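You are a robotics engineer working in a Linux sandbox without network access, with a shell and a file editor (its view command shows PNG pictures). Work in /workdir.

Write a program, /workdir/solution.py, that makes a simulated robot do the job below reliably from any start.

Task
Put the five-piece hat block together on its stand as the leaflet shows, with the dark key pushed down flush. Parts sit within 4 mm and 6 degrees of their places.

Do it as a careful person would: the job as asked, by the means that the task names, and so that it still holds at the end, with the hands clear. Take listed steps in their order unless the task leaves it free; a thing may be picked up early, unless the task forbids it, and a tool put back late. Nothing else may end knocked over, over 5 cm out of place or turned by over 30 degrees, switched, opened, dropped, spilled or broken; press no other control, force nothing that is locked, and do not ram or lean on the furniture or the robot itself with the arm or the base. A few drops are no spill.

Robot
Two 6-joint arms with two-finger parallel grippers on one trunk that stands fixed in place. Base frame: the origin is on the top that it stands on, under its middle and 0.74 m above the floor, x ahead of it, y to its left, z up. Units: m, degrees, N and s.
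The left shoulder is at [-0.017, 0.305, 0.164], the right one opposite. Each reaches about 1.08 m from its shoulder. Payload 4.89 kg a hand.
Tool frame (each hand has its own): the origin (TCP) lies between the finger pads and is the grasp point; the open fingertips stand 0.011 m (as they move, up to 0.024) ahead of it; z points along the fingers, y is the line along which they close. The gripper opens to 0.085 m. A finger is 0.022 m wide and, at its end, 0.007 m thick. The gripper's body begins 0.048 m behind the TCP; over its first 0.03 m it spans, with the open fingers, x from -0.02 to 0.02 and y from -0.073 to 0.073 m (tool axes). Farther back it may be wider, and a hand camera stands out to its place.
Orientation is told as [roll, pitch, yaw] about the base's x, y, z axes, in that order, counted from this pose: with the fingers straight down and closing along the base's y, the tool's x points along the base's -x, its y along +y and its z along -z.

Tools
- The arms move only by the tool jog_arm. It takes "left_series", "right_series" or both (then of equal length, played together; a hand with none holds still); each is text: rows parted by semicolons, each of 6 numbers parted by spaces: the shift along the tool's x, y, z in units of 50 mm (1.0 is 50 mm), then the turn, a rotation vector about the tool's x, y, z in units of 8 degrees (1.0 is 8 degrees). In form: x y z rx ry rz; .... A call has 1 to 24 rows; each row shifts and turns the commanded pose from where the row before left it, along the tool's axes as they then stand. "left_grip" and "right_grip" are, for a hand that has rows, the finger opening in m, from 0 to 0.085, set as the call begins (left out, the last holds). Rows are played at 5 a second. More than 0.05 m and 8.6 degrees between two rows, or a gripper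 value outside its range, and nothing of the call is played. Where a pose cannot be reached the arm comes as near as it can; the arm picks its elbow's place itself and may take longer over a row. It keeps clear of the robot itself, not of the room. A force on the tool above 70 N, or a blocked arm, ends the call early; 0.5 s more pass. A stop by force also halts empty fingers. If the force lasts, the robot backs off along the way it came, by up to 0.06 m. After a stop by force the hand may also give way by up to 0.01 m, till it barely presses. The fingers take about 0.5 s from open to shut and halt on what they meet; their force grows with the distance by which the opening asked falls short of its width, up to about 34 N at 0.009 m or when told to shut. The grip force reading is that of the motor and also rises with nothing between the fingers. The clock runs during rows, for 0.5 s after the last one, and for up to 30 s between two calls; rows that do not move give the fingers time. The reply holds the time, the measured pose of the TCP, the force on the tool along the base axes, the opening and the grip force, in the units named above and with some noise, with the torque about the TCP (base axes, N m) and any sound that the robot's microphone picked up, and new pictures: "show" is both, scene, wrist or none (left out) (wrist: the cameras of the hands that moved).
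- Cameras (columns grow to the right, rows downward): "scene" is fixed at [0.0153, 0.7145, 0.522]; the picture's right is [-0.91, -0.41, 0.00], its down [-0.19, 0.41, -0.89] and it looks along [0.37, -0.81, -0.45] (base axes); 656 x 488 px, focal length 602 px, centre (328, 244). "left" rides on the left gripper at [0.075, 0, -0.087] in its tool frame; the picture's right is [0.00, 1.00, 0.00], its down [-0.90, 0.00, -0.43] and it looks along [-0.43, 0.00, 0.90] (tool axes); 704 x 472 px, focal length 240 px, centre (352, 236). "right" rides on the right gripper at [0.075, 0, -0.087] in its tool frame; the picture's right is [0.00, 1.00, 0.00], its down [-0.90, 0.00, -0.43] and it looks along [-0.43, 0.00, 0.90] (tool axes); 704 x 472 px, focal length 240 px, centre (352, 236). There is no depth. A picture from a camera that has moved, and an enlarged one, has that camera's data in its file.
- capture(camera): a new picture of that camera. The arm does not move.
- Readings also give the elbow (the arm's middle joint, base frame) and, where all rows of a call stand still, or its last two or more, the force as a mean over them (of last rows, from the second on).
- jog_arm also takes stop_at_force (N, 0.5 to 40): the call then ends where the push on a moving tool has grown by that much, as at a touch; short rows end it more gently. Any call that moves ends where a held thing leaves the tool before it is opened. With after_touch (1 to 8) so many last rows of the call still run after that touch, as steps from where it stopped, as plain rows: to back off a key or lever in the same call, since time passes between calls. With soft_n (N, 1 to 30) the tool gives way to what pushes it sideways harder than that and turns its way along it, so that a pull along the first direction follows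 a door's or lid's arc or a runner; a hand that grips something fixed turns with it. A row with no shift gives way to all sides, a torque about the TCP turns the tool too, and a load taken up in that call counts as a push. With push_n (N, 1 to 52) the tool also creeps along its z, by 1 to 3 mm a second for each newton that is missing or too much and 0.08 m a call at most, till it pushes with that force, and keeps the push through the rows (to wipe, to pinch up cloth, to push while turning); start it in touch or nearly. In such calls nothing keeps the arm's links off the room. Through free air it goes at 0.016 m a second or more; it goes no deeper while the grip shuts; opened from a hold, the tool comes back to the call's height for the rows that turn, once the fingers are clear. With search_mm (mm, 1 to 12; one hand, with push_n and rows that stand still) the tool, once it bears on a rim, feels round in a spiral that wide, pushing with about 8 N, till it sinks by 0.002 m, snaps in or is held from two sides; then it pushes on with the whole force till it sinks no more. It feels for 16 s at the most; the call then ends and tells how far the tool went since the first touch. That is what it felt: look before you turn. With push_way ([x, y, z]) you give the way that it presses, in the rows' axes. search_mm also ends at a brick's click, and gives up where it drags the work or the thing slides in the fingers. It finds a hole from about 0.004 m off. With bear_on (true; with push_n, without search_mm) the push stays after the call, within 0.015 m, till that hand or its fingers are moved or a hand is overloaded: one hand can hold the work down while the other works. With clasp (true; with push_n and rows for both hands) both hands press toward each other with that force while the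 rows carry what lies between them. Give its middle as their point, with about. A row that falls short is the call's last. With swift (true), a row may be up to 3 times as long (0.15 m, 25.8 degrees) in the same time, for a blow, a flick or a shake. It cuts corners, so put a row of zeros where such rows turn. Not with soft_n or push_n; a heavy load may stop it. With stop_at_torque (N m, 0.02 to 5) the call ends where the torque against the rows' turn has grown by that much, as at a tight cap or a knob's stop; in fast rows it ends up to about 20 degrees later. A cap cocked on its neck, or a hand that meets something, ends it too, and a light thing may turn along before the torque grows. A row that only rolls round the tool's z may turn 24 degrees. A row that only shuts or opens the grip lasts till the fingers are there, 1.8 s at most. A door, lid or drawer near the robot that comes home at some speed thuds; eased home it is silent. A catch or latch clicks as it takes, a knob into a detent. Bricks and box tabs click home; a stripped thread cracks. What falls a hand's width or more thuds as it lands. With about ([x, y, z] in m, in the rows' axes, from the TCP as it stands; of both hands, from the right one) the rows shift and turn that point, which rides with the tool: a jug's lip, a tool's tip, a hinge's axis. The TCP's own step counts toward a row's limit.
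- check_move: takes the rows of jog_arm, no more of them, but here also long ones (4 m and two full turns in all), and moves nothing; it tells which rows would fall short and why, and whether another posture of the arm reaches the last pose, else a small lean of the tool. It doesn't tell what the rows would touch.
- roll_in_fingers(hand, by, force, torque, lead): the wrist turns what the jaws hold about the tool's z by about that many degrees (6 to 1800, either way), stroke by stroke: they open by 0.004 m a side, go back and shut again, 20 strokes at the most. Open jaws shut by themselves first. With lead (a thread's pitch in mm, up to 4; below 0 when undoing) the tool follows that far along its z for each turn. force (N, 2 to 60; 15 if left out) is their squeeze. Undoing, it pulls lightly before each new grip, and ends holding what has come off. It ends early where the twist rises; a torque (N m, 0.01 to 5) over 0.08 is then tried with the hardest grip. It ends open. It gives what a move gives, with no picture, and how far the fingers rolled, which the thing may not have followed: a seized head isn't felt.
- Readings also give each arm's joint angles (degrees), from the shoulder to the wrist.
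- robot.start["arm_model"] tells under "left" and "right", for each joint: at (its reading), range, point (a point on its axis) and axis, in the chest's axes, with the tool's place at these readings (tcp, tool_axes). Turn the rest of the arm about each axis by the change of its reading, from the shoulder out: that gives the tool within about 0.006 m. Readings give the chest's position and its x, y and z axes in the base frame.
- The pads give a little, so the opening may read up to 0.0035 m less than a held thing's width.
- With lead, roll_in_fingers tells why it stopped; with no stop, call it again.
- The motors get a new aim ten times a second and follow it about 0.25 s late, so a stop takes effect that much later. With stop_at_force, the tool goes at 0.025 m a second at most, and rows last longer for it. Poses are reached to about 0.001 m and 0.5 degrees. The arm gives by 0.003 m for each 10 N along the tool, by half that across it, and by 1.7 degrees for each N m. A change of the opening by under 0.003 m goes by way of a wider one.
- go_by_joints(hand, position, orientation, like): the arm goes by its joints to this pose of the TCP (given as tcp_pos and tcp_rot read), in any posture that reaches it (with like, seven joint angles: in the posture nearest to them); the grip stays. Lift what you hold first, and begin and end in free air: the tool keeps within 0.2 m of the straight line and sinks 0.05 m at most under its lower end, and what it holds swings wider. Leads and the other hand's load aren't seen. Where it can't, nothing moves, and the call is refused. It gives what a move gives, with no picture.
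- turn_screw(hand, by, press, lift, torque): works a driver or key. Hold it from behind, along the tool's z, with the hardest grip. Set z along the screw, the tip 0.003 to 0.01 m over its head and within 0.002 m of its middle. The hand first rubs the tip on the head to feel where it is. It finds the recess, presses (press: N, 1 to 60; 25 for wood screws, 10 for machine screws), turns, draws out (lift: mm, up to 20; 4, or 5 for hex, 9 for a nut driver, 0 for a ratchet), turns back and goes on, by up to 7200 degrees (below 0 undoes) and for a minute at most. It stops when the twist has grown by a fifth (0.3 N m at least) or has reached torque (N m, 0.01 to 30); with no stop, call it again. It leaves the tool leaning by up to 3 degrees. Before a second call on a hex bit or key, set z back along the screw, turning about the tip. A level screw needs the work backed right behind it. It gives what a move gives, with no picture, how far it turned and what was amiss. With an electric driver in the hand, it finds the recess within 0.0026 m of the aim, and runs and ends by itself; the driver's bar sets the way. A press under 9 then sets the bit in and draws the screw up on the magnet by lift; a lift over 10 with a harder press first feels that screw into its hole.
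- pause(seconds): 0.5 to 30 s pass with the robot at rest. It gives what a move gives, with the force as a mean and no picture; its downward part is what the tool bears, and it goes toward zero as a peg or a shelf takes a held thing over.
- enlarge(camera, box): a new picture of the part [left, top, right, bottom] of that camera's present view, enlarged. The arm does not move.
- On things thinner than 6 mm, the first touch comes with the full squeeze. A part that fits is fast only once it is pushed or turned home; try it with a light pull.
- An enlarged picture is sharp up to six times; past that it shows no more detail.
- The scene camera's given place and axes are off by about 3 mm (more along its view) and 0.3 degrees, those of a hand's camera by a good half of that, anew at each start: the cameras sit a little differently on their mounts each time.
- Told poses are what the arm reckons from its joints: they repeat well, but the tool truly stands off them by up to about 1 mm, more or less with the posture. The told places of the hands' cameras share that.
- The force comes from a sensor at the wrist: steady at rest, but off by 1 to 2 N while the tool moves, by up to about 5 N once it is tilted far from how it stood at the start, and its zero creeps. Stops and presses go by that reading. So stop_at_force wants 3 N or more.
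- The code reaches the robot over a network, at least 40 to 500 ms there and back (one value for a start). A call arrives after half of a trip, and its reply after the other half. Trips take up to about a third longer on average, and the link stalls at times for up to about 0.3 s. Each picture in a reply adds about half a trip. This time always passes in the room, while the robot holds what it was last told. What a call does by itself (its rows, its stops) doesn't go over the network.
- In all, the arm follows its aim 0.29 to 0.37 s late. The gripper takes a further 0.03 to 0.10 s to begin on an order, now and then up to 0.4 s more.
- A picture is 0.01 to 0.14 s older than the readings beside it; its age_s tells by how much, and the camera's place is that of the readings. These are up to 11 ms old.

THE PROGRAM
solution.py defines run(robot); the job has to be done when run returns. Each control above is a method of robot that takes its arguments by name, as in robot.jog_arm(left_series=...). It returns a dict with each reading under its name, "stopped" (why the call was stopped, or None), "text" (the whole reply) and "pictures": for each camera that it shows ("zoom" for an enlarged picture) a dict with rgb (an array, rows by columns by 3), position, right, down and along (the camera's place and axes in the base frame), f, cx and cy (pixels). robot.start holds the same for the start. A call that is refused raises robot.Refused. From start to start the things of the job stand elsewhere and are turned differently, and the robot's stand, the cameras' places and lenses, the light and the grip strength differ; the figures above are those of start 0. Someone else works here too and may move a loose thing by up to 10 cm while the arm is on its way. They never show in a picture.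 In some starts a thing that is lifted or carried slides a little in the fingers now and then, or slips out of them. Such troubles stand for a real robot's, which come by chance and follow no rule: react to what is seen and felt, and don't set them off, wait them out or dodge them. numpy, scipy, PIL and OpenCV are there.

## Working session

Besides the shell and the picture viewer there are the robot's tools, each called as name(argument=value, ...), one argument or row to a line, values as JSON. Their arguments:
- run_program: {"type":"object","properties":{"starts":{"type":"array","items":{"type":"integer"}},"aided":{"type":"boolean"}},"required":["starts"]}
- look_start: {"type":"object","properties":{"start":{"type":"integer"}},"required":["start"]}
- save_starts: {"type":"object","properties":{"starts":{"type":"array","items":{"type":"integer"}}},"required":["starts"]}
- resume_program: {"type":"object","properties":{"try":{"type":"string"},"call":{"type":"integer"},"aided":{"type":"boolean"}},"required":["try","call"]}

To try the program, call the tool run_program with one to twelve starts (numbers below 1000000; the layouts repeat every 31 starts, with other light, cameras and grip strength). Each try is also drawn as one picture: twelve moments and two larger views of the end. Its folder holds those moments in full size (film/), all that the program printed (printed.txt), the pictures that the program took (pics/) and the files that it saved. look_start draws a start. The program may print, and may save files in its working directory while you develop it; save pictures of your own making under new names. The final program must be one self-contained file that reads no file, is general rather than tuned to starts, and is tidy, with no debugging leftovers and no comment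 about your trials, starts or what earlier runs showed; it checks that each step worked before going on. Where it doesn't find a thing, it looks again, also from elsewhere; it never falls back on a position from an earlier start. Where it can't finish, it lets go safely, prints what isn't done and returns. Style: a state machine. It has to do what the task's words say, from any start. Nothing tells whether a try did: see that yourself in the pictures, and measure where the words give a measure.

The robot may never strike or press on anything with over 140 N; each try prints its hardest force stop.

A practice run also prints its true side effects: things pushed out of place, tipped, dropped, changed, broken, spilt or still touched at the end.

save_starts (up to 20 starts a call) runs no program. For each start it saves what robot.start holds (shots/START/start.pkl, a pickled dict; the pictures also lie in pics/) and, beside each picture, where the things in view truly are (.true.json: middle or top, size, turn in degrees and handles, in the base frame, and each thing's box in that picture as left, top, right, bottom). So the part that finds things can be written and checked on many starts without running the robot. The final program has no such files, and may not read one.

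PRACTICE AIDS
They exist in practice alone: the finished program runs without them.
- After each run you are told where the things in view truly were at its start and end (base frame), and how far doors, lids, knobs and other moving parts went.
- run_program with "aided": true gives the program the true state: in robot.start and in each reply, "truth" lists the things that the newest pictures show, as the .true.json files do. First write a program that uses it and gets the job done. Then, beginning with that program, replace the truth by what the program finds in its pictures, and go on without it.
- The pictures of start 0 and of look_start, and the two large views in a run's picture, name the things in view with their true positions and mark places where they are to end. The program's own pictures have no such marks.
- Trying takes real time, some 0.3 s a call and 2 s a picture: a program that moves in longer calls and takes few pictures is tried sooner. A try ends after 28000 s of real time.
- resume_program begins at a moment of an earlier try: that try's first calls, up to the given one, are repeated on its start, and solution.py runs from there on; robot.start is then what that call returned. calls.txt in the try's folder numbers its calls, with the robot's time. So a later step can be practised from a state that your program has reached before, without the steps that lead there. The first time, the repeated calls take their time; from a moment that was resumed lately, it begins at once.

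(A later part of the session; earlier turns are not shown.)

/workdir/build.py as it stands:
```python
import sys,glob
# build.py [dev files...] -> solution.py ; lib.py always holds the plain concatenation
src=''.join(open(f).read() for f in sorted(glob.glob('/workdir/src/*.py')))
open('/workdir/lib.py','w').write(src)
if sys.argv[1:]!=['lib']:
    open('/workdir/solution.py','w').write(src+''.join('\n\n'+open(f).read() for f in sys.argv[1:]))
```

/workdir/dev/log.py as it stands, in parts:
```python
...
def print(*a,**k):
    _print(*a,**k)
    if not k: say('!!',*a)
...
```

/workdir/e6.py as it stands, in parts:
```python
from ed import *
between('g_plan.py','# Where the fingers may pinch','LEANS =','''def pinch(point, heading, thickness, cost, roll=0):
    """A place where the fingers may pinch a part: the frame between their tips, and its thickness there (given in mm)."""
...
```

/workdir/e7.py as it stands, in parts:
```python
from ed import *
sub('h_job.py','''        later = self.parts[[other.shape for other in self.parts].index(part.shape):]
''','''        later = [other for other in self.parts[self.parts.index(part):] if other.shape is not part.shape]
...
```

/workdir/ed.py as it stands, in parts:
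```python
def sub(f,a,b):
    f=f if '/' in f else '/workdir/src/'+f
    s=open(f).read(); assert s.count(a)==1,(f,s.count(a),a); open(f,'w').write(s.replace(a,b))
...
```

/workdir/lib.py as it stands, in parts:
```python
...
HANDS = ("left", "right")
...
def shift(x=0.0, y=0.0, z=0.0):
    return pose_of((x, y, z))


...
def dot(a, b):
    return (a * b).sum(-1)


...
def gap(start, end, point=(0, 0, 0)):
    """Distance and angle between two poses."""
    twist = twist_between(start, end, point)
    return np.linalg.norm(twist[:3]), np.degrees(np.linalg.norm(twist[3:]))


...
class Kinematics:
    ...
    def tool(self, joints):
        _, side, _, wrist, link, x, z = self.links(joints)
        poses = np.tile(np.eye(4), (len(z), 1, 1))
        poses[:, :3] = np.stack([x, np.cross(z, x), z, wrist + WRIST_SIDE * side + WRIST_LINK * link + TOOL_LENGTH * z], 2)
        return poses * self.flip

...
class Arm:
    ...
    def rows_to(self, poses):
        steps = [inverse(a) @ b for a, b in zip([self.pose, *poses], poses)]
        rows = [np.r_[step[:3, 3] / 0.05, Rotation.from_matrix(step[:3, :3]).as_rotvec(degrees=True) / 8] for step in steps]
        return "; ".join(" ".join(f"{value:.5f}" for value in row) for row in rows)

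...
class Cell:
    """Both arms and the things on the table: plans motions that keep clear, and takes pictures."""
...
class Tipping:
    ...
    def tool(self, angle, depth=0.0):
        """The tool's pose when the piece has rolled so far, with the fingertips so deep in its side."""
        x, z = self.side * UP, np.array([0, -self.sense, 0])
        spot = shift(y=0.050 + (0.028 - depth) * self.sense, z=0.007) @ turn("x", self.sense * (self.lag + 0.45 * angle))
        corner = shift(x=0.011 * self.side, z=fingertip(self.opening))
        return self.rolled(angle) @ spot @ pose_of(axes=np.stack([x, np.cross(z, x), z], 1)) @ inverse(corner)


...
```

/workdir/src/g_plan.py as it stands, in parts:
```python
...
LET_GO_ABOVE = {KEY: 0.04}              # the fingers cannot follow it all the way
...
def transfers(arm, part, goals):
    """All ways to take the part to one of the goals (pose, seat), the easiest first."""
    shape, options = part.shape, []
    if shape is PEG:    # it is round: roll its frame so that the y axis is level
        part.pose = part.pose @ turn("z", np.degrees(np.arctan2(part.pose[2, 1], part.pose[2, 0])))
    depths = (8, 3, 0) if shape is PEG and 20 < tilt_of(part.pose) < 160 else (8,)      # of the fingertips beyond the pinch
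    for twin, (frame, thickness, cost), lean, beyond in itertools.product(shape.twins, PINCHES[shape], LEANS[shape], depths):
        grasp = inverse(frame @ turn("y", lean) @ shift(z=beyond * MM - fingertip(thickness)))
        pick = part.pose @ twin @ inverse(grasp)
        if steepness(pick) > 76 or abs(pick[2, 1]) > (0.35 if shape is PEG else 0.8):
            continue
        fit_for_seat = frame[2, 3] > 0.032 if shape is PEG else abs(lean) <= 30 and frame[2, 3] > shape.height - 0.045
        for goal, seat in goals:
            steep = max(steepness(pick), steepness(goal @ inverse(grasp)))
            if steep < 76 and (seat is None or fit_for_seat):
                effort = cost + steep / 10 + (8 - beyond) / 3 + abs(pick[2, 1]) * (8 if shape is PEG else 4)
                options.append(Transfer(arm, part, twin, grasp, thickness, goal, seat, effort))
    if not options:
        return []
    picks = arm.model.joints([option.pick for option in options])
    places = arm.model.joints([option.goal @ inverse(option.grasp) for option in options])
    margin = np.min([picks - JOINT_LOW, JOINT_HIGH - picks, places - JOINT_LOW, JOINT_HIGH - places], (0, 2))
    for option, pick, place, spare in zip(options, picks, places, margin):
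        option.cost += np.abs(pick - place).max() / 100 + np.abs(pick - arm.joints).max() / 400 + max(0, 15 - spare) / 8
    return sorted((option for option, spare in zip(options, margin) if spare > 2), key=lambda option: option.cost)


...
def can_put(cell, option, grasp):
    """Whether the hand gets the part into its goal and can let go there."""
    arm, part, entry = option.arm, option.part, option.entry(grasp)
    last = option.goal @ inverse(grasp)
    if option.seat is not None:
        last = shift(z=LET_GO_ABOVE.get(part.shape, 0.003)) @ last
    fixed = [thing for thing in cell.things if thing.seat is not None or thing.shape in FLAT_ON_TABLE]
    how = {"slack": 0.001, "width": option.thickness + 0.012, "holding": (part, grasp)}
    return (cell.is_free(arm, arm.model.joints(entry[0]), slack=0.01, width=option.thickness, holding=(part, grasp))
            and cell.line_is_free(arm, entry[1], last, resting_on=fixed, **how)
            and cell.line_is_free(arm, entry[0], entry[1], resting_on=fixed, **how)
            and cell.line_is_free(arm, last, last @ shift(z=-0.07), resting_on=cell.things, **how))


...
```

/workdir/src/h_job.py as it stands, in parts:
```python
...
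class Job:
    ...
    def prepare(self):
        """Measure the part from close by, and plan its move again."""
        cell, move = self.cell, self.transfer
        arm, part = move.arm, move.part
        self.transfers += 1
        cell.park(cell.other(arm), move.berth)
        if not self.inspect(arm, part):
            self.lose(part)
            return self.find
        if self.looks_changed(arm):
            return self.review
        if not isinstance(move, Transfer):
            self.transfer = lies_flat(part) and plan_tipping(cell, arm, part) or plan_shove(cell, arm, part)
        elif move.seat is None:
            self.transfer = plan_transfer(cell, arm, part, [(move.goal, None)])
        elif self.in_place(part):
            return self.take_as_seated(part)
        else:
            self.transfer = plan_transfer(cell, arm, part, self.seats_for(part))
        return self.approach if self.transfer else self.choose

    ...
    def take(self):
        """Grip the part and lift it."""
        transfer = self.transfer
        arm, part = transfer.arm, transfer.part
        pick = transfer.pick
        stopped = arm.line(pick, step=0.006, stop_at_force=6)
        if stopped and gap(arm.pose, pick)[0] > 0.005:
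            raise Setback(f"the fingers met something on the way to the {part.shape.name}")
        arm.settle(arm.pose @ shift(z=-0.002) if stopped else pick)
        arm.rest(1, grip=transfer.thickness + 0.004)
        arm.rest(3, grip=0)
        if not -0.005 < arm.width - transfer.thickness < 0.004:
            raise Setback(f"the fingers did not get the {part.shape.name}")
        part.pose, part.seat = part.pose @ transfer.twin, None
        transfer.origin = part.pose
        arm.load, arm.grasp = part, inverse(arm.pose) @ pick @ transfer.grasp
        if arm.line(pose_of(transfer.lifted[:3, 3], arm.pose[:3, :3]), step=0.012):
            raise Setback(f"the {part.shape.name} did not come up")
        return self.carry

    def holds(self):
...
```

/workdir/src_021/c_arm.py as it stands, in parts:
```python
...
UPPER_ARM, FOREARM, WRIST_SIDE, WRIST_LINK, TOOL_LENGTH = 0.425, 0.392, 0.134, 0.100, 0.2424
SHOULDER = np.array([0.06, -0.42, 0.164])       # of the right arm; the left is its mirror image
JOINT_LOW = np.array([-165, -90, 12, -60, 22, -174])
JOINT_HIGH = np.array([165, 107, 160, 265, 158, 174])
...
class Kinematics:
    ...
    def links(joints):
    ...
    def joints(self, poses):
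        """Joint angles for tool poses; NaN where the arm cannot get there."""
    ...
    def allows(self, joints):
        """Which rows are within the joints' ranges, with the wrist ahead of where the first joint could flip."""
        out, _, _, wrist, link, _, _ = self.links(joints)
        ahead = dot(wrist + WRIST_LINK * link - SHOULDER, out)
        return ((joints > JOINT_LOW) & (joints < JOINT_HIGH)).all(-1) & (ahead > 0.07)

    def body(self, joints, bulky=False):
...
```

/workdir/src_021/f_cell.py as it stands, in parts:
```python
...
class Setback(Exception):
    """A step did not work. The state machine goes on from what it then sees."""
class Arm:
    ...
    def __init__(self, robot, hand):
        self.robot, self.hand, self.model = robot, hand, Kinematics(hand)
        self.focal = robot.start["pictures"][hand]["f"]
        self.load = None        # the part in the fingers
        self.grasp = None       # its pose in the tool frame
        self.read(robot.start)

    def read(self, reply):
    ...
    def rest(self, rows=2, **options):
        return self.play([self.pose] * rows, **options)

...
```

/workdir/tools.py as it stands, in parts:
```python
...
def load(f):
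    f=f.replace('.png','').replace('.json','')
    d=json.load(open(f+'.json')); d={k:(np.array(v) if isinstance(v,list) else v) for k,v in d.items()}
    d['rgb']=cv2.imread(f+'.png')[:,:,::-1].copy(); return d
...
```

```bash
cd /workdir && cat > dev/probe.py <<'EOF'
import pickle,re
def run(robot):
    robot.start["pictures"]={h:{"f":240} for h in HANDS}
    cell=Cell(robot); out=[]
    print([a.joints for a in cell.arms])
    arm=cell.arms[0]
    for q4 in (60,100,136,170):
      for q6 in range(-165,166,15):
        for lo,hi in ((138,157),(42,23)):
            base=np.array([30,10,80,q4,90,q6],float)
            sweep=np.tile(base,(20,1)); sweep[:,4]=np.linspace(lo,hi,20)
            J=np.vstack([np.linspace(arm.joints,base,4)[1:],(base+sweep[0])/2,sweep])
            try: r=robot.check_move(**{arm.hand+'_series':arm.rows_to(list(arm.model.tool(J)))})
            except robot.Refused as e: r={'text':'REFUSED '+str(e)}
            out.append((q4,q6,lo,J,r['text']))
    pickle.dump(out,open('wrist.pkl','wb')); print(len(out))
EOF
python3 build.py dev/probe.py; head -12 runs/022_start64/calls.txt
```

```text
1 1.1 s jog_arm
2 3.1 s jog_arm
3 4.1 s jog_arm
4 4.2 s capture
5 7.4 s jog_arm
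6 8.3 s jog_arm
7 8.4 s capture
8 14.4 s jog_arm
9 15.4 s jog_arm
10 15.5 s capture
11 18.6 s jog_arm
12 19.5 s jog_arm
```

resume_program(
  try="022_start64",
  call=2,
)

```text
start 64: the program ran to its end; ended at 32 s after 184 calls; force stops 0; side effects: none; picture: runs/023_start64/film.png
truly, at the start (base frame, m): hat block stand middle [0.352, 0.064, 0.015], turned -92.0 degrees; oval block collar middle [0.36, 0.396, 0.02], turned -89.0 degrees; brass block peg middle [0.362, 0.219, 0.032], turned 166.0 degrees; long block piece middle [0.335, -0.336, 0.063], turned 88.0 degrees; short block piece middle [0.372, -0.253, 0.063], turned 104.0 degrees; long block piece middle [0.237, -0.144, 0.063], turned 90.0 degrees; short block piece middle [0.432, -0.113, 0.063], turned -2.0 degrees; dark block key middle [0.097, 0.032, 0.032], turned 174.0 degrees; hat block leaflet middle [0.6, 0.06, 0.133], turned -90.0 degrees; collar board middle [0.345, 0.336, 0.01], turned -91.0 degrees; block piece board middle [0.35, -0.235, 0.004], turned -90.0 degrees
truly, at the end (base frame, m): hat block stand middle [0.352, 0.064, 0.015], turned -92.0 degrees; oval block collar middle [0.36, 0.396, 0.02], turned -89.0 degrees; brass block peg middle [0.362, 0.219, 0.032], turned 166.0 degrees; long block piece middle [0.335, -0.336, 0.063], turned 88.0 degrees; short block piece middle [0.372, -0.253, 0.063], turned 104.0 degrees; long block piece middle [0.237, -0.144, 0.063], turned 90.0 degrees; short block piece middle [0.432, -0.113, 0.063], turned -2.0 degrees; dark block key middle [0.097, 0.032, 0.032], turned 174.0 degrees; hat block leaflet middle [0.6, 0.06, 0.133], turned -90.0 degrees; collar board middle [0.345, 0.336, 0.01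], turned -91.0 degrees; block piece board middle [0.35, -0.235, 0.004], turned -90.0 degrees
[array([12.7,  2.5, 83.6, 76.9, 89.4,  5.6]), array([-5.6,  6.7, 83.1, 89.8, 90. , -5.7])]
184
```

```bash
cd /workdir && python3 - <<'EOF'
import pickle,re,collections
out=pickle.load(open('runs/023_start64/wrist.pkl','rb'))
c=collections.Counter(re.sub(r'[-\d.]+','#',o[4])[:260] for o in out)
for k,v in c.most_common(12): print(v,k)
for o in out:
    if 'body' in o[4] or 'short' in o[4] and 'No row' not in o[4]: print(o[:3],o[4][:230].replace('\n',' '))
EOF
```

```text
146 every row is in reach
12 left hand would fall short: row #, #, #, #, #, #, #, #, #, # (row #: the arm would meet the robot's body; short by # m and # degrees; no clear posture reaches the last pose from here; it does with the tool turned by [#, #, #] degrees about the base axes)
8 left hand would fall short: row #, #, #, #, #, # (row #: the arm would meet the robot's body; short by # m and # degrees; no clear posture reaches the last pose from here; it does with the tool turned by [#, #, #] degrees about the base axes)
6 left hand would fall short: row #, #, #, #, #, #, # (row #: the arm would meet the robot's body; short by # m and # degrees; no clear posture reaches the last pose from here; it does with the tool turned by [#, #, #] degrees about the base axes)
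4 left hand would fall short: row #, #, #, #, #, #, #, #, #, #, # (row #: the arm would meet the robot's body; short by # m and # degrees; no clear posture reaches the last pose from here; it does with the tool turned by [#, #, #] degrees about the base axes)
2 left hand would fall short: row #, #, # (row #: the arm would meet the robot's body; short by # m and # degrees; no clear posture reaches the last pose from here; it does with the tool turned by [#, #, #] degrees about the base axes)
2 left hand would fall short: row # (row #: the arm would meet the robot's body; short by # m and # degrees; no clear posture reaches the last pose from here; it does with the tool turned by [#, #, #] degrees about the base axes)
2 left hand would fall short: row #, #, #, #, #, #, #, #, # (row #: the arm would meet the robot's body; short by # m and # degrees; no clear posture reaches the last pose from here; it does with the tool turned by [#, #, #] degrees about the base axes)
2 left hand would fall short: row #, #, #, # (row #: the arm would meet the robot's body; short by # m and # degrees; no clear posture reaches the last pose from here; it does with the tool turned by [#, #, #] degrees about the base axes)
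(60, -150, 138) left hand would fall short: row 22, 23, 24 (row 22: the arm would meet the robot's body; short by 0.006 m and 2.0 degrees; no clear posture reaches the last pose from here; it does with the tool turned by [9.0, -7.0, -10.0] degree
(60, -135, 138) left hand would fall short: row 18, 19, 20, 21, 22, 23, 24 (row 18: the arm would meet the robot's body; short by 0.003 m and 1.0 degrees; no clear posture reaches the last pose from here; it does with the tool turned by [2.0, -6.
(60, -120, 138) left hand would fall short: row 19, 20, 21, 22, 23, 24 (row 19: the arm would meet the robot's body; short by 0.007 m and 2.0 degrees; no clear posture reaches the last pose from here; it does with the tool turned by [-6.0, -3.0, 
(60, -105, 138) left hand would fall short: row 19, 20, 21, 22, 23, 24 (row 19: the arm would meet the robot's body; short by 0.003 m and 1.0 degrees; no clear posture reaches the last pose from here; it does with the tool turned by [-14.0, 5.0, 
(60, -90, 138) left hand would fall short: row 24 (row 24: the arm would meet the robot's body; short by 0.007 m and 2.0 degrees; no clear posture reaches the last pose from here; it does with the tool turned by [9.0, 2.0, 12.0] degrees about th
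(60, 30, 138) left hand would fall short: row 22, 23, 24 (row 22: the arm would meet the robot's body; short by 0.007 m and 2.0 degrees; no clear posture reaches the last pose from here; it does with the tool turned by [-14.0, 5.0, 1.0] degrees
(60, 45, 138) left hand would fall short: row 18, 19, 20, 21, 22, 23, 24 (row 18: the arm would meet the robot's body; short by 0.003 m and 1.0 degrees; no clear posture reaches the last pose from here; it does with the tool turned by [-14.0, 3
(60, 60, 138) left hand would fall short: row 19, 20, 21, 22, 23, 24 (row 19: the arm would meet the robot's body; short by 0.007 m and 2.0 degrees; no clear posture reaches the last pose from here; it does with the tool turned by [-13.0, 2.0, 
(60, 75, 138) left hand would fall short: row 19, 20, 21, 22, 23, 24 (row 19: the arm would meet the robot's body; short by 0.003 m and 1.0 degrees; no clear posture reaches the last pose from here; it does with the tool turned by [-14.0, 5.0, 
(60, 90, 138) left hand would fall short: row 24 (row 24: the arm would meet the robot's body; short by 0.006 m and 2.0 degrees; no clear posture reaches the last pose from here; it does with the tool turned by [-14.0, 3.0, -3.0] degrees about 
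(100, -150, 138) left hand would fall short: row 18, 19, 20, 21, 22, 23, 24 (row 18: the arm would meet the robot's body; short by 0.005 m and 1.0 degrees; no clear posture reaches the last pose from here; it does with the tool turned by [12.0, -9
(100, -135, 138) left hand would fall short: row 15, 16, 17, 18, 19, 20, 21, 22, 23, 24 (row 15: the arm would meet the robot's body; short by 0.005 m and 1.0 degrees; no clear posture reaches the last pose from here; it does with the tool turned 
(100, -120, 138) left hand would fall short: row 15, 16, 17, 18, 19, 20, 21, 22, 23, 24 (row 15: the arm would meet the robot's body; short by 0.004 m and 1.0 degrees; no clear posture reaches the last pose from here; it does with the tool turned 
(100, -105, 138) left hand would fall short: row 16, 17, 18, 19, 20, 21, 22, 23, 24 (row 16: the arm would meet the robot's body; short by 0.004 m and 1.0 degrees; no clear posture reaches the last pose from here; it does with the tool turned by [
(100, -90, 138) left hand would fall short: row 21, 22, 23, 24 (row 21: the arm would meet the robot's body; short by 0.006 m and 2.0 degrees; no clear posture reaches the last pose from here; it does with the tool turned by [1.0, 6.0, 14.0] degr
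(100, 30, 138) left hand would fall short: row 18, 19, 20, 21, 22, 23, 24 (row 18: the arm would meet the robot's body; short by 0.006 m and 1.0 degrees; no clear posture reaches the last pose from here; it does with the tool turned by [-12.0, 3
(100, 45, 138) left hand would fall short: row 15, 16, 17, 18, 19, 20, 21, 22, 23, 24 (row 15: the arm would meet the robot's body; short by 0.005 m and 1.0 degrees; no clear posture reaches the last pose from here; it does with the tool turned 
(100, 60, 138) left hand would fall short: row 15, 16, 17, 18, 19, 20, 21, 22, 23, 24 (row 15: the arm would meet the robot's body; short by 0.004 m and 1.0 degrees; no clear posture reaches the last pose from here; it does with the tool turned 
(100, 75, 138) left hand would fall short: row 16, 17, 18, 19, 20, 21, 22, 23, 24 (row 16: the arm would meet the robot's body; short by 0.004 m and 1.0 degrees; no clear posture reaches the last pose from here; it does with the tool turned by [
(100, 90, 138) left hand would fall short: row 21, 22, 23, 24 (row 21: the arm would meet the robot's body; short by 0.006 m and 1.0 degrees; no clear posture reaches the last pose from here; it does with the tool turned by [-10.0, 1.0, -11.0] d
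(136, -150, 138) left hand would fall short: row 18, 19, 20, 21, 22, 23, 24 (row 18: the arm would meet the robot's body; short by 0.005 m and 1.0 degrees; no clear posture reaches the last pose from here; it does with the tool turned by [10.0, -8
(136, -135, 138) left hand would fall short: row 14, 15, 16, 17, 18, 19, 20, 21, 22, 23, 24 (row 14: the arm would meet the robot's body; short by 0.006 m and 1.0 degrees; no clear posture reaches the last pose from here; it does with the tool tur
(136, -120, 138) left hand would fall short: row 14, 15, 16, 17, 18, 19, 20, 21, 22, 23, 24 (row 14: the arm would meet the robot's body; short by 0.005 m and 1.0 degrees; no clear posture reaches the last pose from here; it does with the tool tur
(136, -105, 138) left hand would fall short: row 15, 16, 17, 18, 19, 20, 21, 22, 23, 24 (row 15: the arm would meet the robot's body; short by 0.006 m and 1.0 degrees; no clear posture reaches the last pose from here; it does with the tool turned 
(136, -90, 138) left hand would fall short: row 19, 20, 21, 22, 23, 24 (row 19: the arm would meet the robot's body; short by 0.005 m and 1.0 degrees; no clear posture reaches the last pose from here; it does with the tool turned by [-6.0, 10.0, 
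(136, 30, 138) left hand would fall short: row 18, 19, 20, 21, 22, 23, 24 (row 18: the arm would meet the robot's body; short by 0.005 m and 1.0 degrees; no clear posture reaches the last pose from here; it does with the tool turned by [-5.0, -1
(136, 45, 138) left hand would fall short: row 14, 15, 16, 17, 18, 19, 20, 21, 22, 23, 24 (row 14: the arm would meet the robot's body; short by 0.006 m and 1.0 degrees; no clear posture reaches the last pose from here; it does with the tool tur
(136, 60, 138) left hand would fall short: row 14, 15, 16, 17, 18, 19, 20, 21, 22, 23, 24 (row 14: the arm would meet the robot's body; short by 0.005 m and 1.0 degrees; no clear posture reaches the last pose from here; it does with the tool tur
(136, 75, 138) left hand would fall short: row 15, 16, 17, 18, 19, 20, 21, 22, 23, 24 (row 15: the arm would meet the robot's body; short by 0.006 m and 1.0 degrees; no clear posture reaches the last pose from here; it does with the tool turned 
(136, 90, 138) left hand would fall short: row 19, 20, 21, 22, 23, 24 (row 19: the arm would meet the robot's body; short by 0.005 m and 1.0 degrees; no clear posture reaches the last pose from here; it does with the tool turned by [-2.0, -3.0, 
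(170, -135, 138) left hand would fall short: row 15, 16, 17, 18, 19, 20, 21, 22, 23, 24 (row 15: the arm would meet the robot's body; short by 0.005 m and 1.0 degrees; no clear posture reaches the last pose from here; it does with the tool turned 
(170, -120, 138) left hand would fall short: row 15, 16, 17, 18, 19, 20, 21, 22, 23, 24 (row 15: the arm would meet the robot's body; short by 0.003 m and 1.0 degrees; no clear posture reaches the last pose from here; it does with the tool turned 
(170, -105, 138) left hand would fall short: row 15, 16, 17, 18, 19, 20, 21, 22, 23, 24 (row 15: the arm would meet the robot's body; short by 0.004 m and 1.0 degrees; no clear posture reaches the last pose from here; it does with the tool turned 
(170, -90, 138) left hand would fall short: row 19, 20, 21, 22, 23, 24 (row 19: the arm would meet the robot's body; short by 0.004 m and 1.0 degrees; no clear posture reaches the last pose from here; it does with the tool turned by [-9.0, 12.0, 
(170, 45, 138) left hand would fall short: row 15, 16, 17, 18, 19, 20, 21, 22, 23, 24 (row 15: the arm would meet the robot's body; short by 0.005 m and 1.0 degrees; no clear posture reaches the last pose from here; it does with the tool turned 
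(170, 60, 138) left hand would fall short: row 15, 16, 17, 18, 19, 20, 21, 22, 23, 24 (row 15: the arm would meet the robot's body; short by 0.003 m and 1.0 degrees; no clear posture reaches the last pose from here; it does with the tool turned 
(170, 75, 138) left hand would fall short: row 15, 16, 17, 18, 19, 20, 21, 22, 23, 24 (row 15: the arm would meet the robot's body; short by 0.003 m and 1.0 degrees; no clear posture reaches the last pose from here; it does with the tool turned 
(170, 90, 138) left hand would fall short: row 19, 20, 21, 22, 23, 24 (row 19: the arm would meet the robot's body; short by 0.003 m and 1.0 degrees; no clear posture reaches the last pose from here; it does with the tool turned by [5.0, -7.0, -
```

```bash
cd /workdir && cp -r src src_022 && python3 - <<'EOF'
from ed import *
sub('c_arm.py','''        """Which rows are within the joints' ranges, with the wrist ahead of where the first joint could flip."""
        out, _, _, wrist, link, _, _ = self.links(joints)
        ahead = dot(wrist + WRIST_LINK * link - SHOULDER, out)
        return ((joints > JOINT_LOW) & (joints < JOINT_HIGH)).all(-1) & (ahead > 0.07)
''','''        """Which rows the arm can take up.

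        Besides the joints' ranges: the wrist stays ahead of where the first joint could flip, and
        the hand bends far back only with its narrow side toward the forearm.
        """
        out, _, _, wrist, link, _, _ = self.links(joints)
        ahead = dot(wrist + WRIST_LINK * link - SHOULDER, out) > 0.07
        cramped = (joints[:, 4] > 145) & (np.abs(joints[:, 5] % 180 - 57) < 45)
        return ((joints > JOINT_LOW) & (joints < JOINT_HIGH)).all(-1) & ahead & ~cramped
''')
sub('f_cell.py','''        self.grasp = None       # its pose in the tool frame
''','''        self.grasp = None       # its pose in the tool frame
        self.misses = []        # the poses at which it has tried in vain to take a part
''')
sub('g_plan.py','''        option.cost += np.abs(pick - place).max() / 100 + np.abs(pick - arm.joints).max() / 400 + max(0, 15 - spare) / 8
''','''        option.cost += np.abs(pick - place).max() / 100 + np.abs(pick - arm.joints).max() / 400 + max(0, 15 - spare) / 8
        option.cost += 2 * sum(np.less(gap(option.pick, miss), (0.015, 15)).all() for miss in arm.misses)
''')
sub('g_plan.py','''    if option.seat is not None:
        last = shift(z=LET_GO_ABOVE.get(part.shape, 0.003)) @ last
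''','''    if option.seat is not None:
        last = shift(z=LET_GO_ABOVE.get(part.shape, 0.003)) @ last
    elif arm.load:      # it never sits in the fingers quite as was planned
        last = shift(z=0.003) @ last
''')
sub('h_job.py','''        arm, part = move.arm, move.part
        arm.rest(3, grip=move.opening)
''','''        arm, part = move.arm, move.part
        if isinstance(move, Transfer):
            arm.misses.append(move.pick)    # till it has proved good
        arm.rest(3, grip=move.opening)
''')
sub('h_job.py','''            raise Setback(f"the {part.shape.name} did not come up")
''','''            raise Setback(f"the {part.shape.name} did not come up")
        arm.misses.clear()
''')
EOF
python3 build.py lib; (python3 t2.py 0 1 2 3 4 5 6 7 8 9 10 11 12 13 14 15 > /tmp/a.txt 2>&1 & python3 t2.py 16 17 18 19 20 21 22 23 24 25 26 27 28 29 30 > /tmp/b.txt 2>&1; wait); cat /tmp/a.txt /tmp/b.txt
```

```text
0 peg:l0 col:l1 sho:r5 sho:r4 lon:l4 lon:r2 key:r1 12s 263 calls
1 peg:l0 col:l1 sho:r3 sho:r2 lon:r1 lon:r0 9s 226 calls
2 peg:l0 col:l1 sho:r1 sho:r1 lon:r1 lon:r2 key:l*13 key:r1 12s 299 calls
3 peg:l0 col:l1 sho:r1 sho:r2 lon:r5 lon:r3 key:r0 10s 265 calls
4 peg:l1 col:l1 sho:l0 key:l*7 sho:l1 lon:r1 lon:r2 key:r1 47s 296 calls
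5 peg:l0 col:l1 sho:r4 sho:r2 lon:r4 lon:r0 key:r2 10s 256 calls
6 peg:l2 col:l1 sho:r1 sho:r1 lon:r2 tip:r lon:r1 key:r1 10s 268 calls
7 peg:l0 col:l1 sho:r0 sho:r2 lon:r1 lon:r2 key:r10 10s 263 calls
8 peg:l0 col:l1 sho:r7 sho:r11 lon:r2 lon:r1 key:r1 10s 269 calls
9 peg:l10 col:l1 sho:r1 sho:r2 lon:r2 lon:r2 key:r1 11s 259 calls
10 col:l1 sho:r1 sho:r2 lon:r2 lon:r2 key:r1 8s 227 calls
11 peg:l1 col:l1 sho:r1 sho:r1 lon:r1 lon:r2 key:r1 12s 256 calls
12 peg:l0 col:l1 sho:r1 sho:r1 lon:l2 lon:r2 key:r3 14s 263 calls
13 peg:l2 col:l1 sho:r0 sho:r4 lon:r1 lon:r2 13s 216 calls
14 peg:l0 col:l1 sho:r2 sho:r11 lon:r2 lon:r0 key:r7 10s 277 calls
15 peg:l1 col:l1 sho:r4 sho:r*10 sho:r4 lon:r1 lon:r2 key:r1 14s 298 calls
16 peg:l0 col:l1 sho:r1 sho:r1 lon:r1 lon:r0 key:r1 10s 256 calls
17 peg:l1 col:l1 sho:r2 sho:r1 lon:r2 lon:r1 key:r1 10s 266 calls
18 peg:l1 col:l1 sho:r3 sho:r2 lon:r2 lon:r0 key:r1 10s 270 calls
19 peg:l1 col:l1 sho:r1 sho:r1 lon:r1 lon:r2 key:r0 10s 268 calls
20 peg:l11 col:l1 sho:r1 sho:r1 lon:r2 lon:r1 key:r1 10s 268 calls
21 peg:l2 col:l1 sho:r4 sho:r2 lon:r1 lon:r1 key:r1 10s 261 calls
22 peg:l*11 peg:l1 col:l1 sho:r1 sho:r2 lon:r2 lon:r2 key:r1 18s 294 calls
23 peg:l1 col:l1 sho:r0 sho:r3 lon:r1 lon:r0 key:r0 9s 265 calls
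24 peg:l10 col:l1 sho:r1 sho:r2 lon:r1 lon:r2 key:r1 10s 273 calls
25 peg:l1 col:l1 sho:r6 sho:r2 lon:r1 lon:r2 key:r1 10s 264 calls
26 peg:l0 col:l1 sho:r1 sho:r2 lon:r2 lon:r1 key:r0 9s 259 calls
27 peg:l1 col:l1 sho:r1 sho:r~4 sho:r*9 sho:r1 lon:r1 lon:r2 key:l~4 key:r*13 key:r1 23s 401 calls
28 peg:l1 col:l1 sho:r7 sho:r3 lon:r1 lon:r1 key:r1 10s 266 calls
29 peg:l0 col:l1 sho:r5 sho:r2 lon:r1 lon:r2 key:r1 12s 258 calls
30 peg:l1 col:l2 sho:r1 sho:r2 lon:r1 lon:r1 key:r1 12s 262 calls
```

```bash
cd /workdir && python3 build.py dev/log.py
```

```text
(no output)
```

run_program(
  starts=[120,99,93,94,97,98,102,103,104,106,117,121],
)

```text
start 120: the program ran to its end; ended at 1509 s after 660 calls; force stops 0; side effects: none; picture: runs/024_start120/film.png
truly, at the start (base frame, m): hat block stand middle [0.319, 0.059, 0.015], turned -83.0 degrees; oval block collar middle [0.35, 0.335, 0.02], turned -90.0 degrees; brass block peg middle [0.35, 0.335, 0.032], turned -90.0 degrees; long block piece middle [0.395, -0.398, 0.061], turned -1.0 degrees; short block piece middle [0.138, -0.105, 0.022], turned 68.0 degrees; long block piece middle [0.38, -0.14, 0.063], turned 90.0 degrees; short block piece middle [0.37, -0.24, 0.063], turned -36.0 degrees; dark block key middle [0.149, -0.29, 0.032], turned -95.0 degrees; block piece board middle [0.35, -0.235, 0.004], turned -90.0 degrees; hat block leaflet middle [0.609, 0.077, 0.133], turned -91.0 degrees; collar board middle [0.35, 0.335, 0.01], turned -90.0 degrees
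truly, at the end (base frame, m): hat block stand middle [0.319, 0.059, 0.015], turned -83.0 degrees; oval block collar middle [0.319, 0.059, 0.036], turned -82.0 degrees; long block piece middle [0.325, 0.008, 0.085], turned -82.0 degrees; short block piece middle [0.381, 0.067, 0.085], turned -82.0 degrees; long block piece middle [0.312, 0.11, 0.085], turned 97.0 degrees; short block piece middle [0.257, 0.051, 0.085], turned 97.0 degrees; dark block key middle [0.324, -0.159, 0.04], turned -92.0 degrees; block piece board middle [0.35, -0.235, 0.004], turned -90.0 degrees; hat block leaflet middle [0.609, 0.077, 0.133], turned -91.0 degrees
Setback: the right arm was stopped on its way: stopped in row 19 (right hand): the held thing left the tool; the commanded pose is now the measured one
The short piece is not where it was.
Setback: the fingers met something on the way to the key
Setback: the fingers met something on the way to the key
Not done, still to be put in place: key.

start 99: the program ran to its end; ended at 848 s after 492 calls; force stops 1, the hardest at 70 N; side effects: none; picture: runs/024_start99/film.png
truly, at the start (base frame, m): hat block stand middle [0.295, 0.11, 0.015], turned -90.0 degrees; oval block collar middle [0.281, 0.376, 0.02], turned -86.0 degrees; brass block peg middle [0.281, 0.376, 0.032], turned -86.0 degrees; long block piece middle [0.174, -0.206, 0.063], turned 168.0 degrees; short block piece middle [0.482, -0.239, 0.055], turned -98.0 degrees; long block piece middle [0.346, -0.416, 0.029], turned -175.0 degrees; short block piece middle [0.301, -0.196, 0.063], turned 152.0 degrees; dark block key middle [0.106, -0.02, 0.055], turned 151.0 degrees; hat block leaflet middle [0.558, 0.083, 0.133], turned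 -90.0 degrees; block piece board middle [0.3, -0.185, 0.004], turned -90.0 degrees
truly, at the end (base frame, m): hat block stand middle [0.295, 0.11, 0.015], turned -90.0 degrees; oval block collar middle [0.296, 0.11, 0.036], turned -91.0 degrees; brass block peg middle [0.295, 0.11, 0.03], turned -134.0 degrees; long block piece middle [0.296, 0.059, 0.085], turned -90.0 degrees; short block piece middle [0.232, 0.11, 0.085], turned 90.0 degrees; long block piece middle [0.296, 0.161, 0.085], turned 90.0 degrees; short block piece middle [0.358, 0.109, 0.085], turned -90.0 degrees; dark block key middle [0.295, 0.11, 0.085], turned 90.0 degrees
Setback: the long piece would not roll
The long piece is not where it was.
The hat block is together.

start 93: the program ran to its end; ended at 723 s after 435 calls; force stops 0; side effects: none; picture: runs/024_start93/film.png
truly, at the start (base frame, m): hat block stand middle [0.287, -0.042, 0.015], turned -90.0 degrees; oval block collar middle [0.3, 0.235, 0.02], turned -90.0 degrees; brass block peg middle [0.315, 0.099, 0.024], turned 69.0 degrees; long block piece middle [0.21, -0.47, 0.063], turned -150.0 degrees; short block piece middle [0.384, -0.403, 0.063], turned 32.0 degrees; long block piece middle [0.322, -0.25, 0.063], turned 83.0 degrees; short block piece middle [0.176, -0.26, 0.063], turned 34.0 degrees; dark block key middle [0.281, -0.34, 0.063], turned -97.0 degrees; hat block leaflet middle [0.552, -0.021, 0.133], turned -90.0 degrees; block piece board middle [0.281, -0.34, 0.004], turned -97.0 degrees; collar board middle [0.3, 0.235, 0.01], turned -90.0 degrees
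truly, at the end (base frame, m): hat block stand middle [0.287, -0.042, 0.015], turned -90.0 degrees; oval block collar middle [0.287, -0.042, 0.036], turned -89.0 degrees; brass block peg middle [0.288, -0.042, 0.03], turned 67.0 degrees; long block piece middle [0.289, -0.094, 0.085], turned -89.0 degrees; short block piece middle [0.224, -0.043, 0.085], turned 91.0 degrees; long block piece middle [0.288, 0.009, 0.085], turned 90.0 degrees; short block piece middle [0.351, -0.042, 0.085], turned -90.0 degrees; dark block key middle [0.287, -0.042, 0.085], turned -90.0 degrees
The hat block is together.

start 94: the program ran to its end; ended at 874 s after 494 calls; force stops 0; side effects: none; picture: runs/024_start94/film.png
truly, at the start (base frame, m): hat block stand middle [0.345, 0.06, 0.015], turned -90.0 degrees; oval block collar middle [0.289, 0.331, 0.02], turned -42.0 degrees; brass block peg middle [0.468, 0.203, 0.024], turned 151.0 degrees; long block piece middle [0.416, -0.331, 0.063], turned 5.0 degrees; short block piece middle [0.201, -0.32, 0.063], turned -53.0 degrees; long block piece middle [0.325, -0.137, 0.063], turned -105.0 degrees; short block piece middle [0.315, -0.298, 0.063], turned -27.0 degrees; dark block key middle [0.156, -0.062, 0.055], turned 153.0 degrees; hat block leaflet middle [0.6, 0.06, 0.133], turned -90.0 degrees; block piece board middle [0.323, -0.234, 0.004], turned -96.0 degrees
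truly, at the end (base frame, m): hat block stand middle [0.345, 0.06, 0.015], turned -90.0 degrees; oval block collar middle [0.345, 0.06, 0.036], turned -90.0 degrees; brass block peg middle [0.346, 0.06, 0.03], turned 127.0 degrees; long block piece middle [0.345, 0.111, 0.085], turned 91.0 degrees; short block piece middle [0.408, 0.061, 0.085], turned -90.0 degrees; long block piece middle [0.346, 0.009, 0.085], turned -90.0 degrees; short block piece middle [0.282, 0.059, 0.085], turned 91.0 degrees; dark block key middle [0.345, 0.06, 0.085], turned 90.0 degrees
Setback: the right arm was stopped on its way: stopped in row 5 (right hand): the held thing left the tool; the commanded pose is now the measured one
The short piece is not where it was.
The hat block is together.

start 97: the program ran to its end; ended at 346 s after 189 calls; force stops 0; side effects: none; picture: runs/024_start97/film.png
truly, at the start (base frame, m): hat block stand middle [0.295, 0.01, 0.015], turned -90.0 degrees; oval block collar middle [0.252, 0.316, 0.02], turned -7.0 degrees; brass block peg middle [0.178, 0.17, 0.032], turned -120.0 degrees; long block piece middle [0.365, -0.419, 0.063], turned -132.0 degrees; short block piece middle [0.092, -0.115, 0.055], turned 45.0 degrees; long block piece middle [0.399, -0.259, 0.063], turned -83.0 degrees; short block piece middle [0.012, -0.217, 0.055], turned 171.0 degrees; dark block key middle [0.195, -0.323, 0.063], turned -113.0 degrees; block piece board middle [0.3, -0.285, 0.004], turned -90.0 degrees; hat block leaflet middle [0.55, 0.01, 0.133], turned -90.0 degrees
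truly, at the end (base frame, m): hat block stand middle [0.295, 0.01, 0.015], turned -90.0 degrees; oval block collar middle [0.294, 0.01, 0.036], turned -90.0 degrees; brass block peg middle [0.295, 0.009, 0.03], turned -118.0 degrees; long block piece middle [0.365, -0.419, 0.063], turned -132.0 degrees; short block piece middle [0.231, 0.011, 0.085], turned 90.0 degrees; long block piece middle [0.399, -0.259, 0.063], turned -83.0 degrees; short block piece middle [0.012, -0.217, 0.055], turned 171.0 degrees; dark block key middle [0.195, -0.323, 0.063], turned -113.0 degrees
There is no way to take the short piece.
Not done, still to be put in place: short piece, long piece, long piece, key.

start 98: the program ran to its end; ended at 989 s after 544 calls; force stops 0; side effects: none; picture: runs/024_start98/film.png
truly, at the start (base frame, m): hat block stand middle [0.345, -0.002, 0.015], turned -86.0 degrees; oval block collar middle [0.307, 0.327, 0.02], turned 41.0 degrees; brass block peg middle [0.474, 0.149, 0.024], turned 62.0 degrees; long block piece middle [0.373, -0.448, 0.061], turned -12.0 degrees; short block piece middle [0.465, -0.399, 0.063], turned -172.0 degrees; long block piece middle [0.4, -0.262, 0.063], turned -101.0 degrees; short block piece middle [0.14, -0.194, 0.055], turned -18.0 degrees; dark block key middle [0.217, -0.321, 0.063], turned 37.0 degrees; block piece board middle [0.35, -0.285, 0.004], turned -90.0 degrees; hat block leaflet middle [0.6, 0.01, 0.133], turned -90.0 degrees
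truly, at the end (base frame, m): hat block stand middle [0.345, -0.002, 0.015], turned -86.0 degrees; oval block collar middle [0.345, -0.002, 0.036], turned -85.0 degrees; long block piece middle [0.341, 0.049, 0.085], turned 94.0 degrees; short block piece middle [0.409, 0.002, 0.085], turned -86.0 degrees; long block piece middle [0.349, -0.054, 0.085], turned -86.0 degrees; short block piece middle [0.282, -0.006, 0.085], turned 94.0 degrees; dark block key middle [0.345, -0.002, 0.085], turned 94.0 degrees
The hat block is together.

start 102: the program ran to its end; ended at 816 s after 453 calls; force stops 0; side effects: none; picture: runs/024_start102/film.png
truly, at the start (base frame, m): hat block stand middle [0.356, 0.044, 0.015], turned -90.0 degrees; oval block collar middle [0.345, 0.336, 0.02], turned -93.0 degrees; brass block peg middle [0.303, 0.189, 0.008], turned -3.0 degrees; long block piece middle [0.326, -0.406, 0.06], turned -31.0 degrees; short block piece middle [0.575, -0.268, 0.055], turned -101.0 degrees; long block piece middle [0.38, -0.14, 0.063], turned 90.0 degrees; short block piece middle [0.148, -0.087, 0.055], turned -120.0 degrees; dark block key middle [0.384, -0.247, 0.063], turned -91.0 degrees; hat block leaflet middle [0.61, 0.047, 0.133], turned -90.0 degrees; block piece board middle [0.35, -0.235, 0.004], turned -90.0 degrees; collar board middle [0.345, 0.336, 0.01], turned -93.0 degrees
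truly, at the end (base frame, m): hat block stand middle [0.356, 0.044, 0.015], turned -90.0 degrees; oval block collar middle [0.356, 0.045, 0.036], turned -89.0 degrees; brass block peg middle [0.356, 0.045, 0.03], turned 4.0 degrees; long block piece middle [0.356, -0.007, 0.085], turned -90.0 degrees; short block piece middle [0.419, 0.045, 0.085], turned -89.0 degrees; long block piece middle [0.356, 0.096, 0.085], turned 90.0 degrees; short block piece middle [0.292, 0.044, 0.085], turned 90.0 degrees; dark block key middle [0.356, 0.045, 0.085], turned -89.0 degrees
The hat block is together.

start 103: the simulator could not run this start; take another

start 104: the program ran to its end; ended at 1056 s after 593 calls; force stops 0; side effects: none; picture: runs/024_start104/film.png
truly, at the start (base frame, m): hat block stand middle [0.345, 0.06, 0.015], turned -90.0 degrees; oval block collar middle [0.35, 0.335, 0.02], turned -90.0 degrees; brass block peg middle [0.275, 0.202, 0.024], turned -126.0 degrees; long block piece middle [0.324, -0.341, 0.063], turned 54.0 degrees; short block piece middle [0.466, -0.213, 0.063], turned -24.0 degrees; long block piece middle [0.354, -0.128, 0.063], turned 93.0 degrees; short block piece middle [0.196, -0.217, 0.063], turned -150.0 degrees; dark block key middle [0.142, -0.116, 0.058], turned 32.0 degrees; hat block leaflet middle [0.607, 0.076, 0.133], turned -91.0 degrees; collar board middle [0.35, 0.335, 0.01], turned -90.0 degrees; block piece board middle [0.329, -0.224, 0.004], turned -87.0 degrees
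truly, at the end (base frame, m): hat block stand middle [0.345, 0.06, 0.015], turned -90.0 degrees; oval block collar middle [0.345, 0.06, 0.036], turned -89.0 degrees; brass block peg middle [0.345, 0.061, 0.03], turned -159.0 degrees; long block piece middle [0.345, 0.111, 0.085], turned 90.0 degrees; short block piece middle [0.282, 0.06, 0.085], turned 91.0 degrees; long block piece middle [0.345, 0.008, 0.085], turned -90.0 degrees; short block piece middle [0.408, 0.06, 0.085], turned -90.0 degrees; dark block key middle [0.345, 0.06, 0.085], turned -89.0 degrees
Setback: the fingers met something on the way to the collar
The collar is not where it was.
Setback: the short piece did not come up
The short piece is not where it was.
Setback: the key did not come up
The key is not where it was.
The hat block is together.

start 106: the program ran to its end; ended at 1247 s after 659 calls; force stops 0; side effects: none; picture: runs/024_start106/film.png
truly, at the start (base frame, m): hat block stand middle [0.279, 0.006, 0.015], turned -95.0 degrees; oval block collar middle [0.276, 0.278, 0.02], turned -96.0 degrees; brass block peg middle [0.276, 0.278, 0.032], turned -96.0 degrees; long block piece middle [0.373, -0.449, 0.061], turned 55.0 degrees; short block piece middle [0.391, -0.223, 0.063], turned -126.0 degrees; long block piece middle [0.297, -0.253, 0.063], turned -7.0 degrees; dark block key middle [0.093, -0.13, 0.027], turned -147.0 degrees; hat block leaflet middle [0.559, -0.017, 0.133], turned -89.0 degrees; block piece board middle [0.3, -0.285, 0.004], turned -90.0 degrees
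truly, at the end (base frame, m): hat block stand middle [0.279, 0.006, 0.015], turned -95.0 degrees; oval block collar middle [0.279, 0.006, 0.036], turned -94.0 degrees; brass block peg middle [0.279, 0.006, 0.03], turned -167.0 degrees; long block piece middle [0.275, -0.046, 0.085], turned -94.0 degrees; short block piece middle [0.342, 0.001, 0.085], turned -95.0 degrees; long block piece middle [0.283, 0.058, 0.085], turned 85.0 degrees; short block piece middle [0.216, 0.011, 0.085], turned 85.0 degrees; dark block key middle [0.28, 0.007, 0.085], turned 86.0 degrees
The collar is not where it was.
Setback: the peg did not come up
The peg is not where it was.
The short piece is not quite in its place.
The hat block is together.

start 117: the program ran to its end; ended at 818 s after 461 calls; force stops 0; side effects: none; picture: runs/024_start117/film.png
truly, at the start (base frame, m): hat block stand middle [0.345, 0.01, 0.015], turned -90.0 degrees; oval block collar middle [0.319, 0.346, 0.02], turned 160.0 degrees; brass block peg middle [0.292, 0.143, 0.008], turned 171.0 degrees; long block piece middle [0.384, -0.364, 0.063], turned -1.0 degrees; short block piece middle [0.563, -0.299, 0.055], turned 171.0 degrees; long block piece middle [0.362, -0.173, 0.063], turned 89.0 degrees; short block piece middle [0.302, -0.287, 0.063], turned -78.0 degrees; hat block leaflet middle [0.604, 0.034, 0.133], turned -91.0 degrees; block piece board middle [0.33, -0.267, 0.004], turned -91.0 degrees
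truly, at the end (base frame, m): hat block stand middle [0.345, 0.01, 0.015], turned -90.0 degrees; oval block collar middle [0.345, 0.01, 0.036], turned 91.0 degrees; brass block peg middle [0.345, 0.011, 0.03], turned 122.0 degrees; long block piece middle [0.345, -0.041, 0.085], turned -90.0 degrees; short block piece middle [0.281, 0.01, 0.085], turned 90.0 degrees; long block piece middle [0.345, 0.061, 0.085], turned 90.0 degrees; short block piece middle [0.408, 0.01, 0.085], turned -90.0 degrees; dark block key middle [0.345, 0.01, 0.085], turned -90.0 degrees
The hat block is together.

start 121: the program ran to its end; ended at 964 s after 586 calls; force stops 0; side effects: none; picture: runs/024_start121/film.png
truly, at the start (base frame, m): hat block stand middle [0.289, 0.054, 0.015], turned 4.0 degrees; oval block collar middle [0.333, 0.336, 0.02], turned -86.0 degrees; brass block peg middle [0.333, 0.336, 0.032], turned -86.0 degrees; long block piece middle [0.344, -0.442, 0.055], turned 93.0 degrees; short block piece middle [0.213, -0.325, 0.063], turned -53.0 degrees; long block piece middle [0.371, -0.151, 0.063], turned 87.0 degrees; short block piece middle [0.203, -0.238, 0.063], turned -44.0 degrees; dark block key middle [0.546, -0.217, 0.055], turned 57.0 degrees; hat block leaflet middle [0.607, 0.067, 0.133], turned -89.0 degrees; block piece board middle [0.335, -0.244, 0.004], turned -93.0 degrees; collar board middle [0.333, 0.336, 0.01], turned -86.0 degrees
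truly, at the end (base frame, m): hat block stand middle [0.289, 0.054, 0.015], turned 4.0 degrees; oval block collar middle [0.289, 0.053, 0.036], turned -175.0 degrees; brass block peg middle [0.289, 0.054, 0.03], turned 121.0 degrees; short block piece middle [0.293, -0.01, 0.085], turned -176.0 degrees; long block piece middle [0.238, 0.05, 0.085], turned -176.0 degrees; short block piece middle [0.285, 0.117, 0.085], turned 4.0 degrees; dark block key middle [0.288, 0.054, 0.085], turned -176.0 degrees
Setback: the left arm was stopped on its way: stopped in row 9 (left hand): the held thing left the tool; the commanded pose is now the measured one
The peg is not where it was.
The collar is not where it was.
Setback: the long piece slipped out
The long piece is not where it was.
The long piece is not where it was.
The hat block is together.
```

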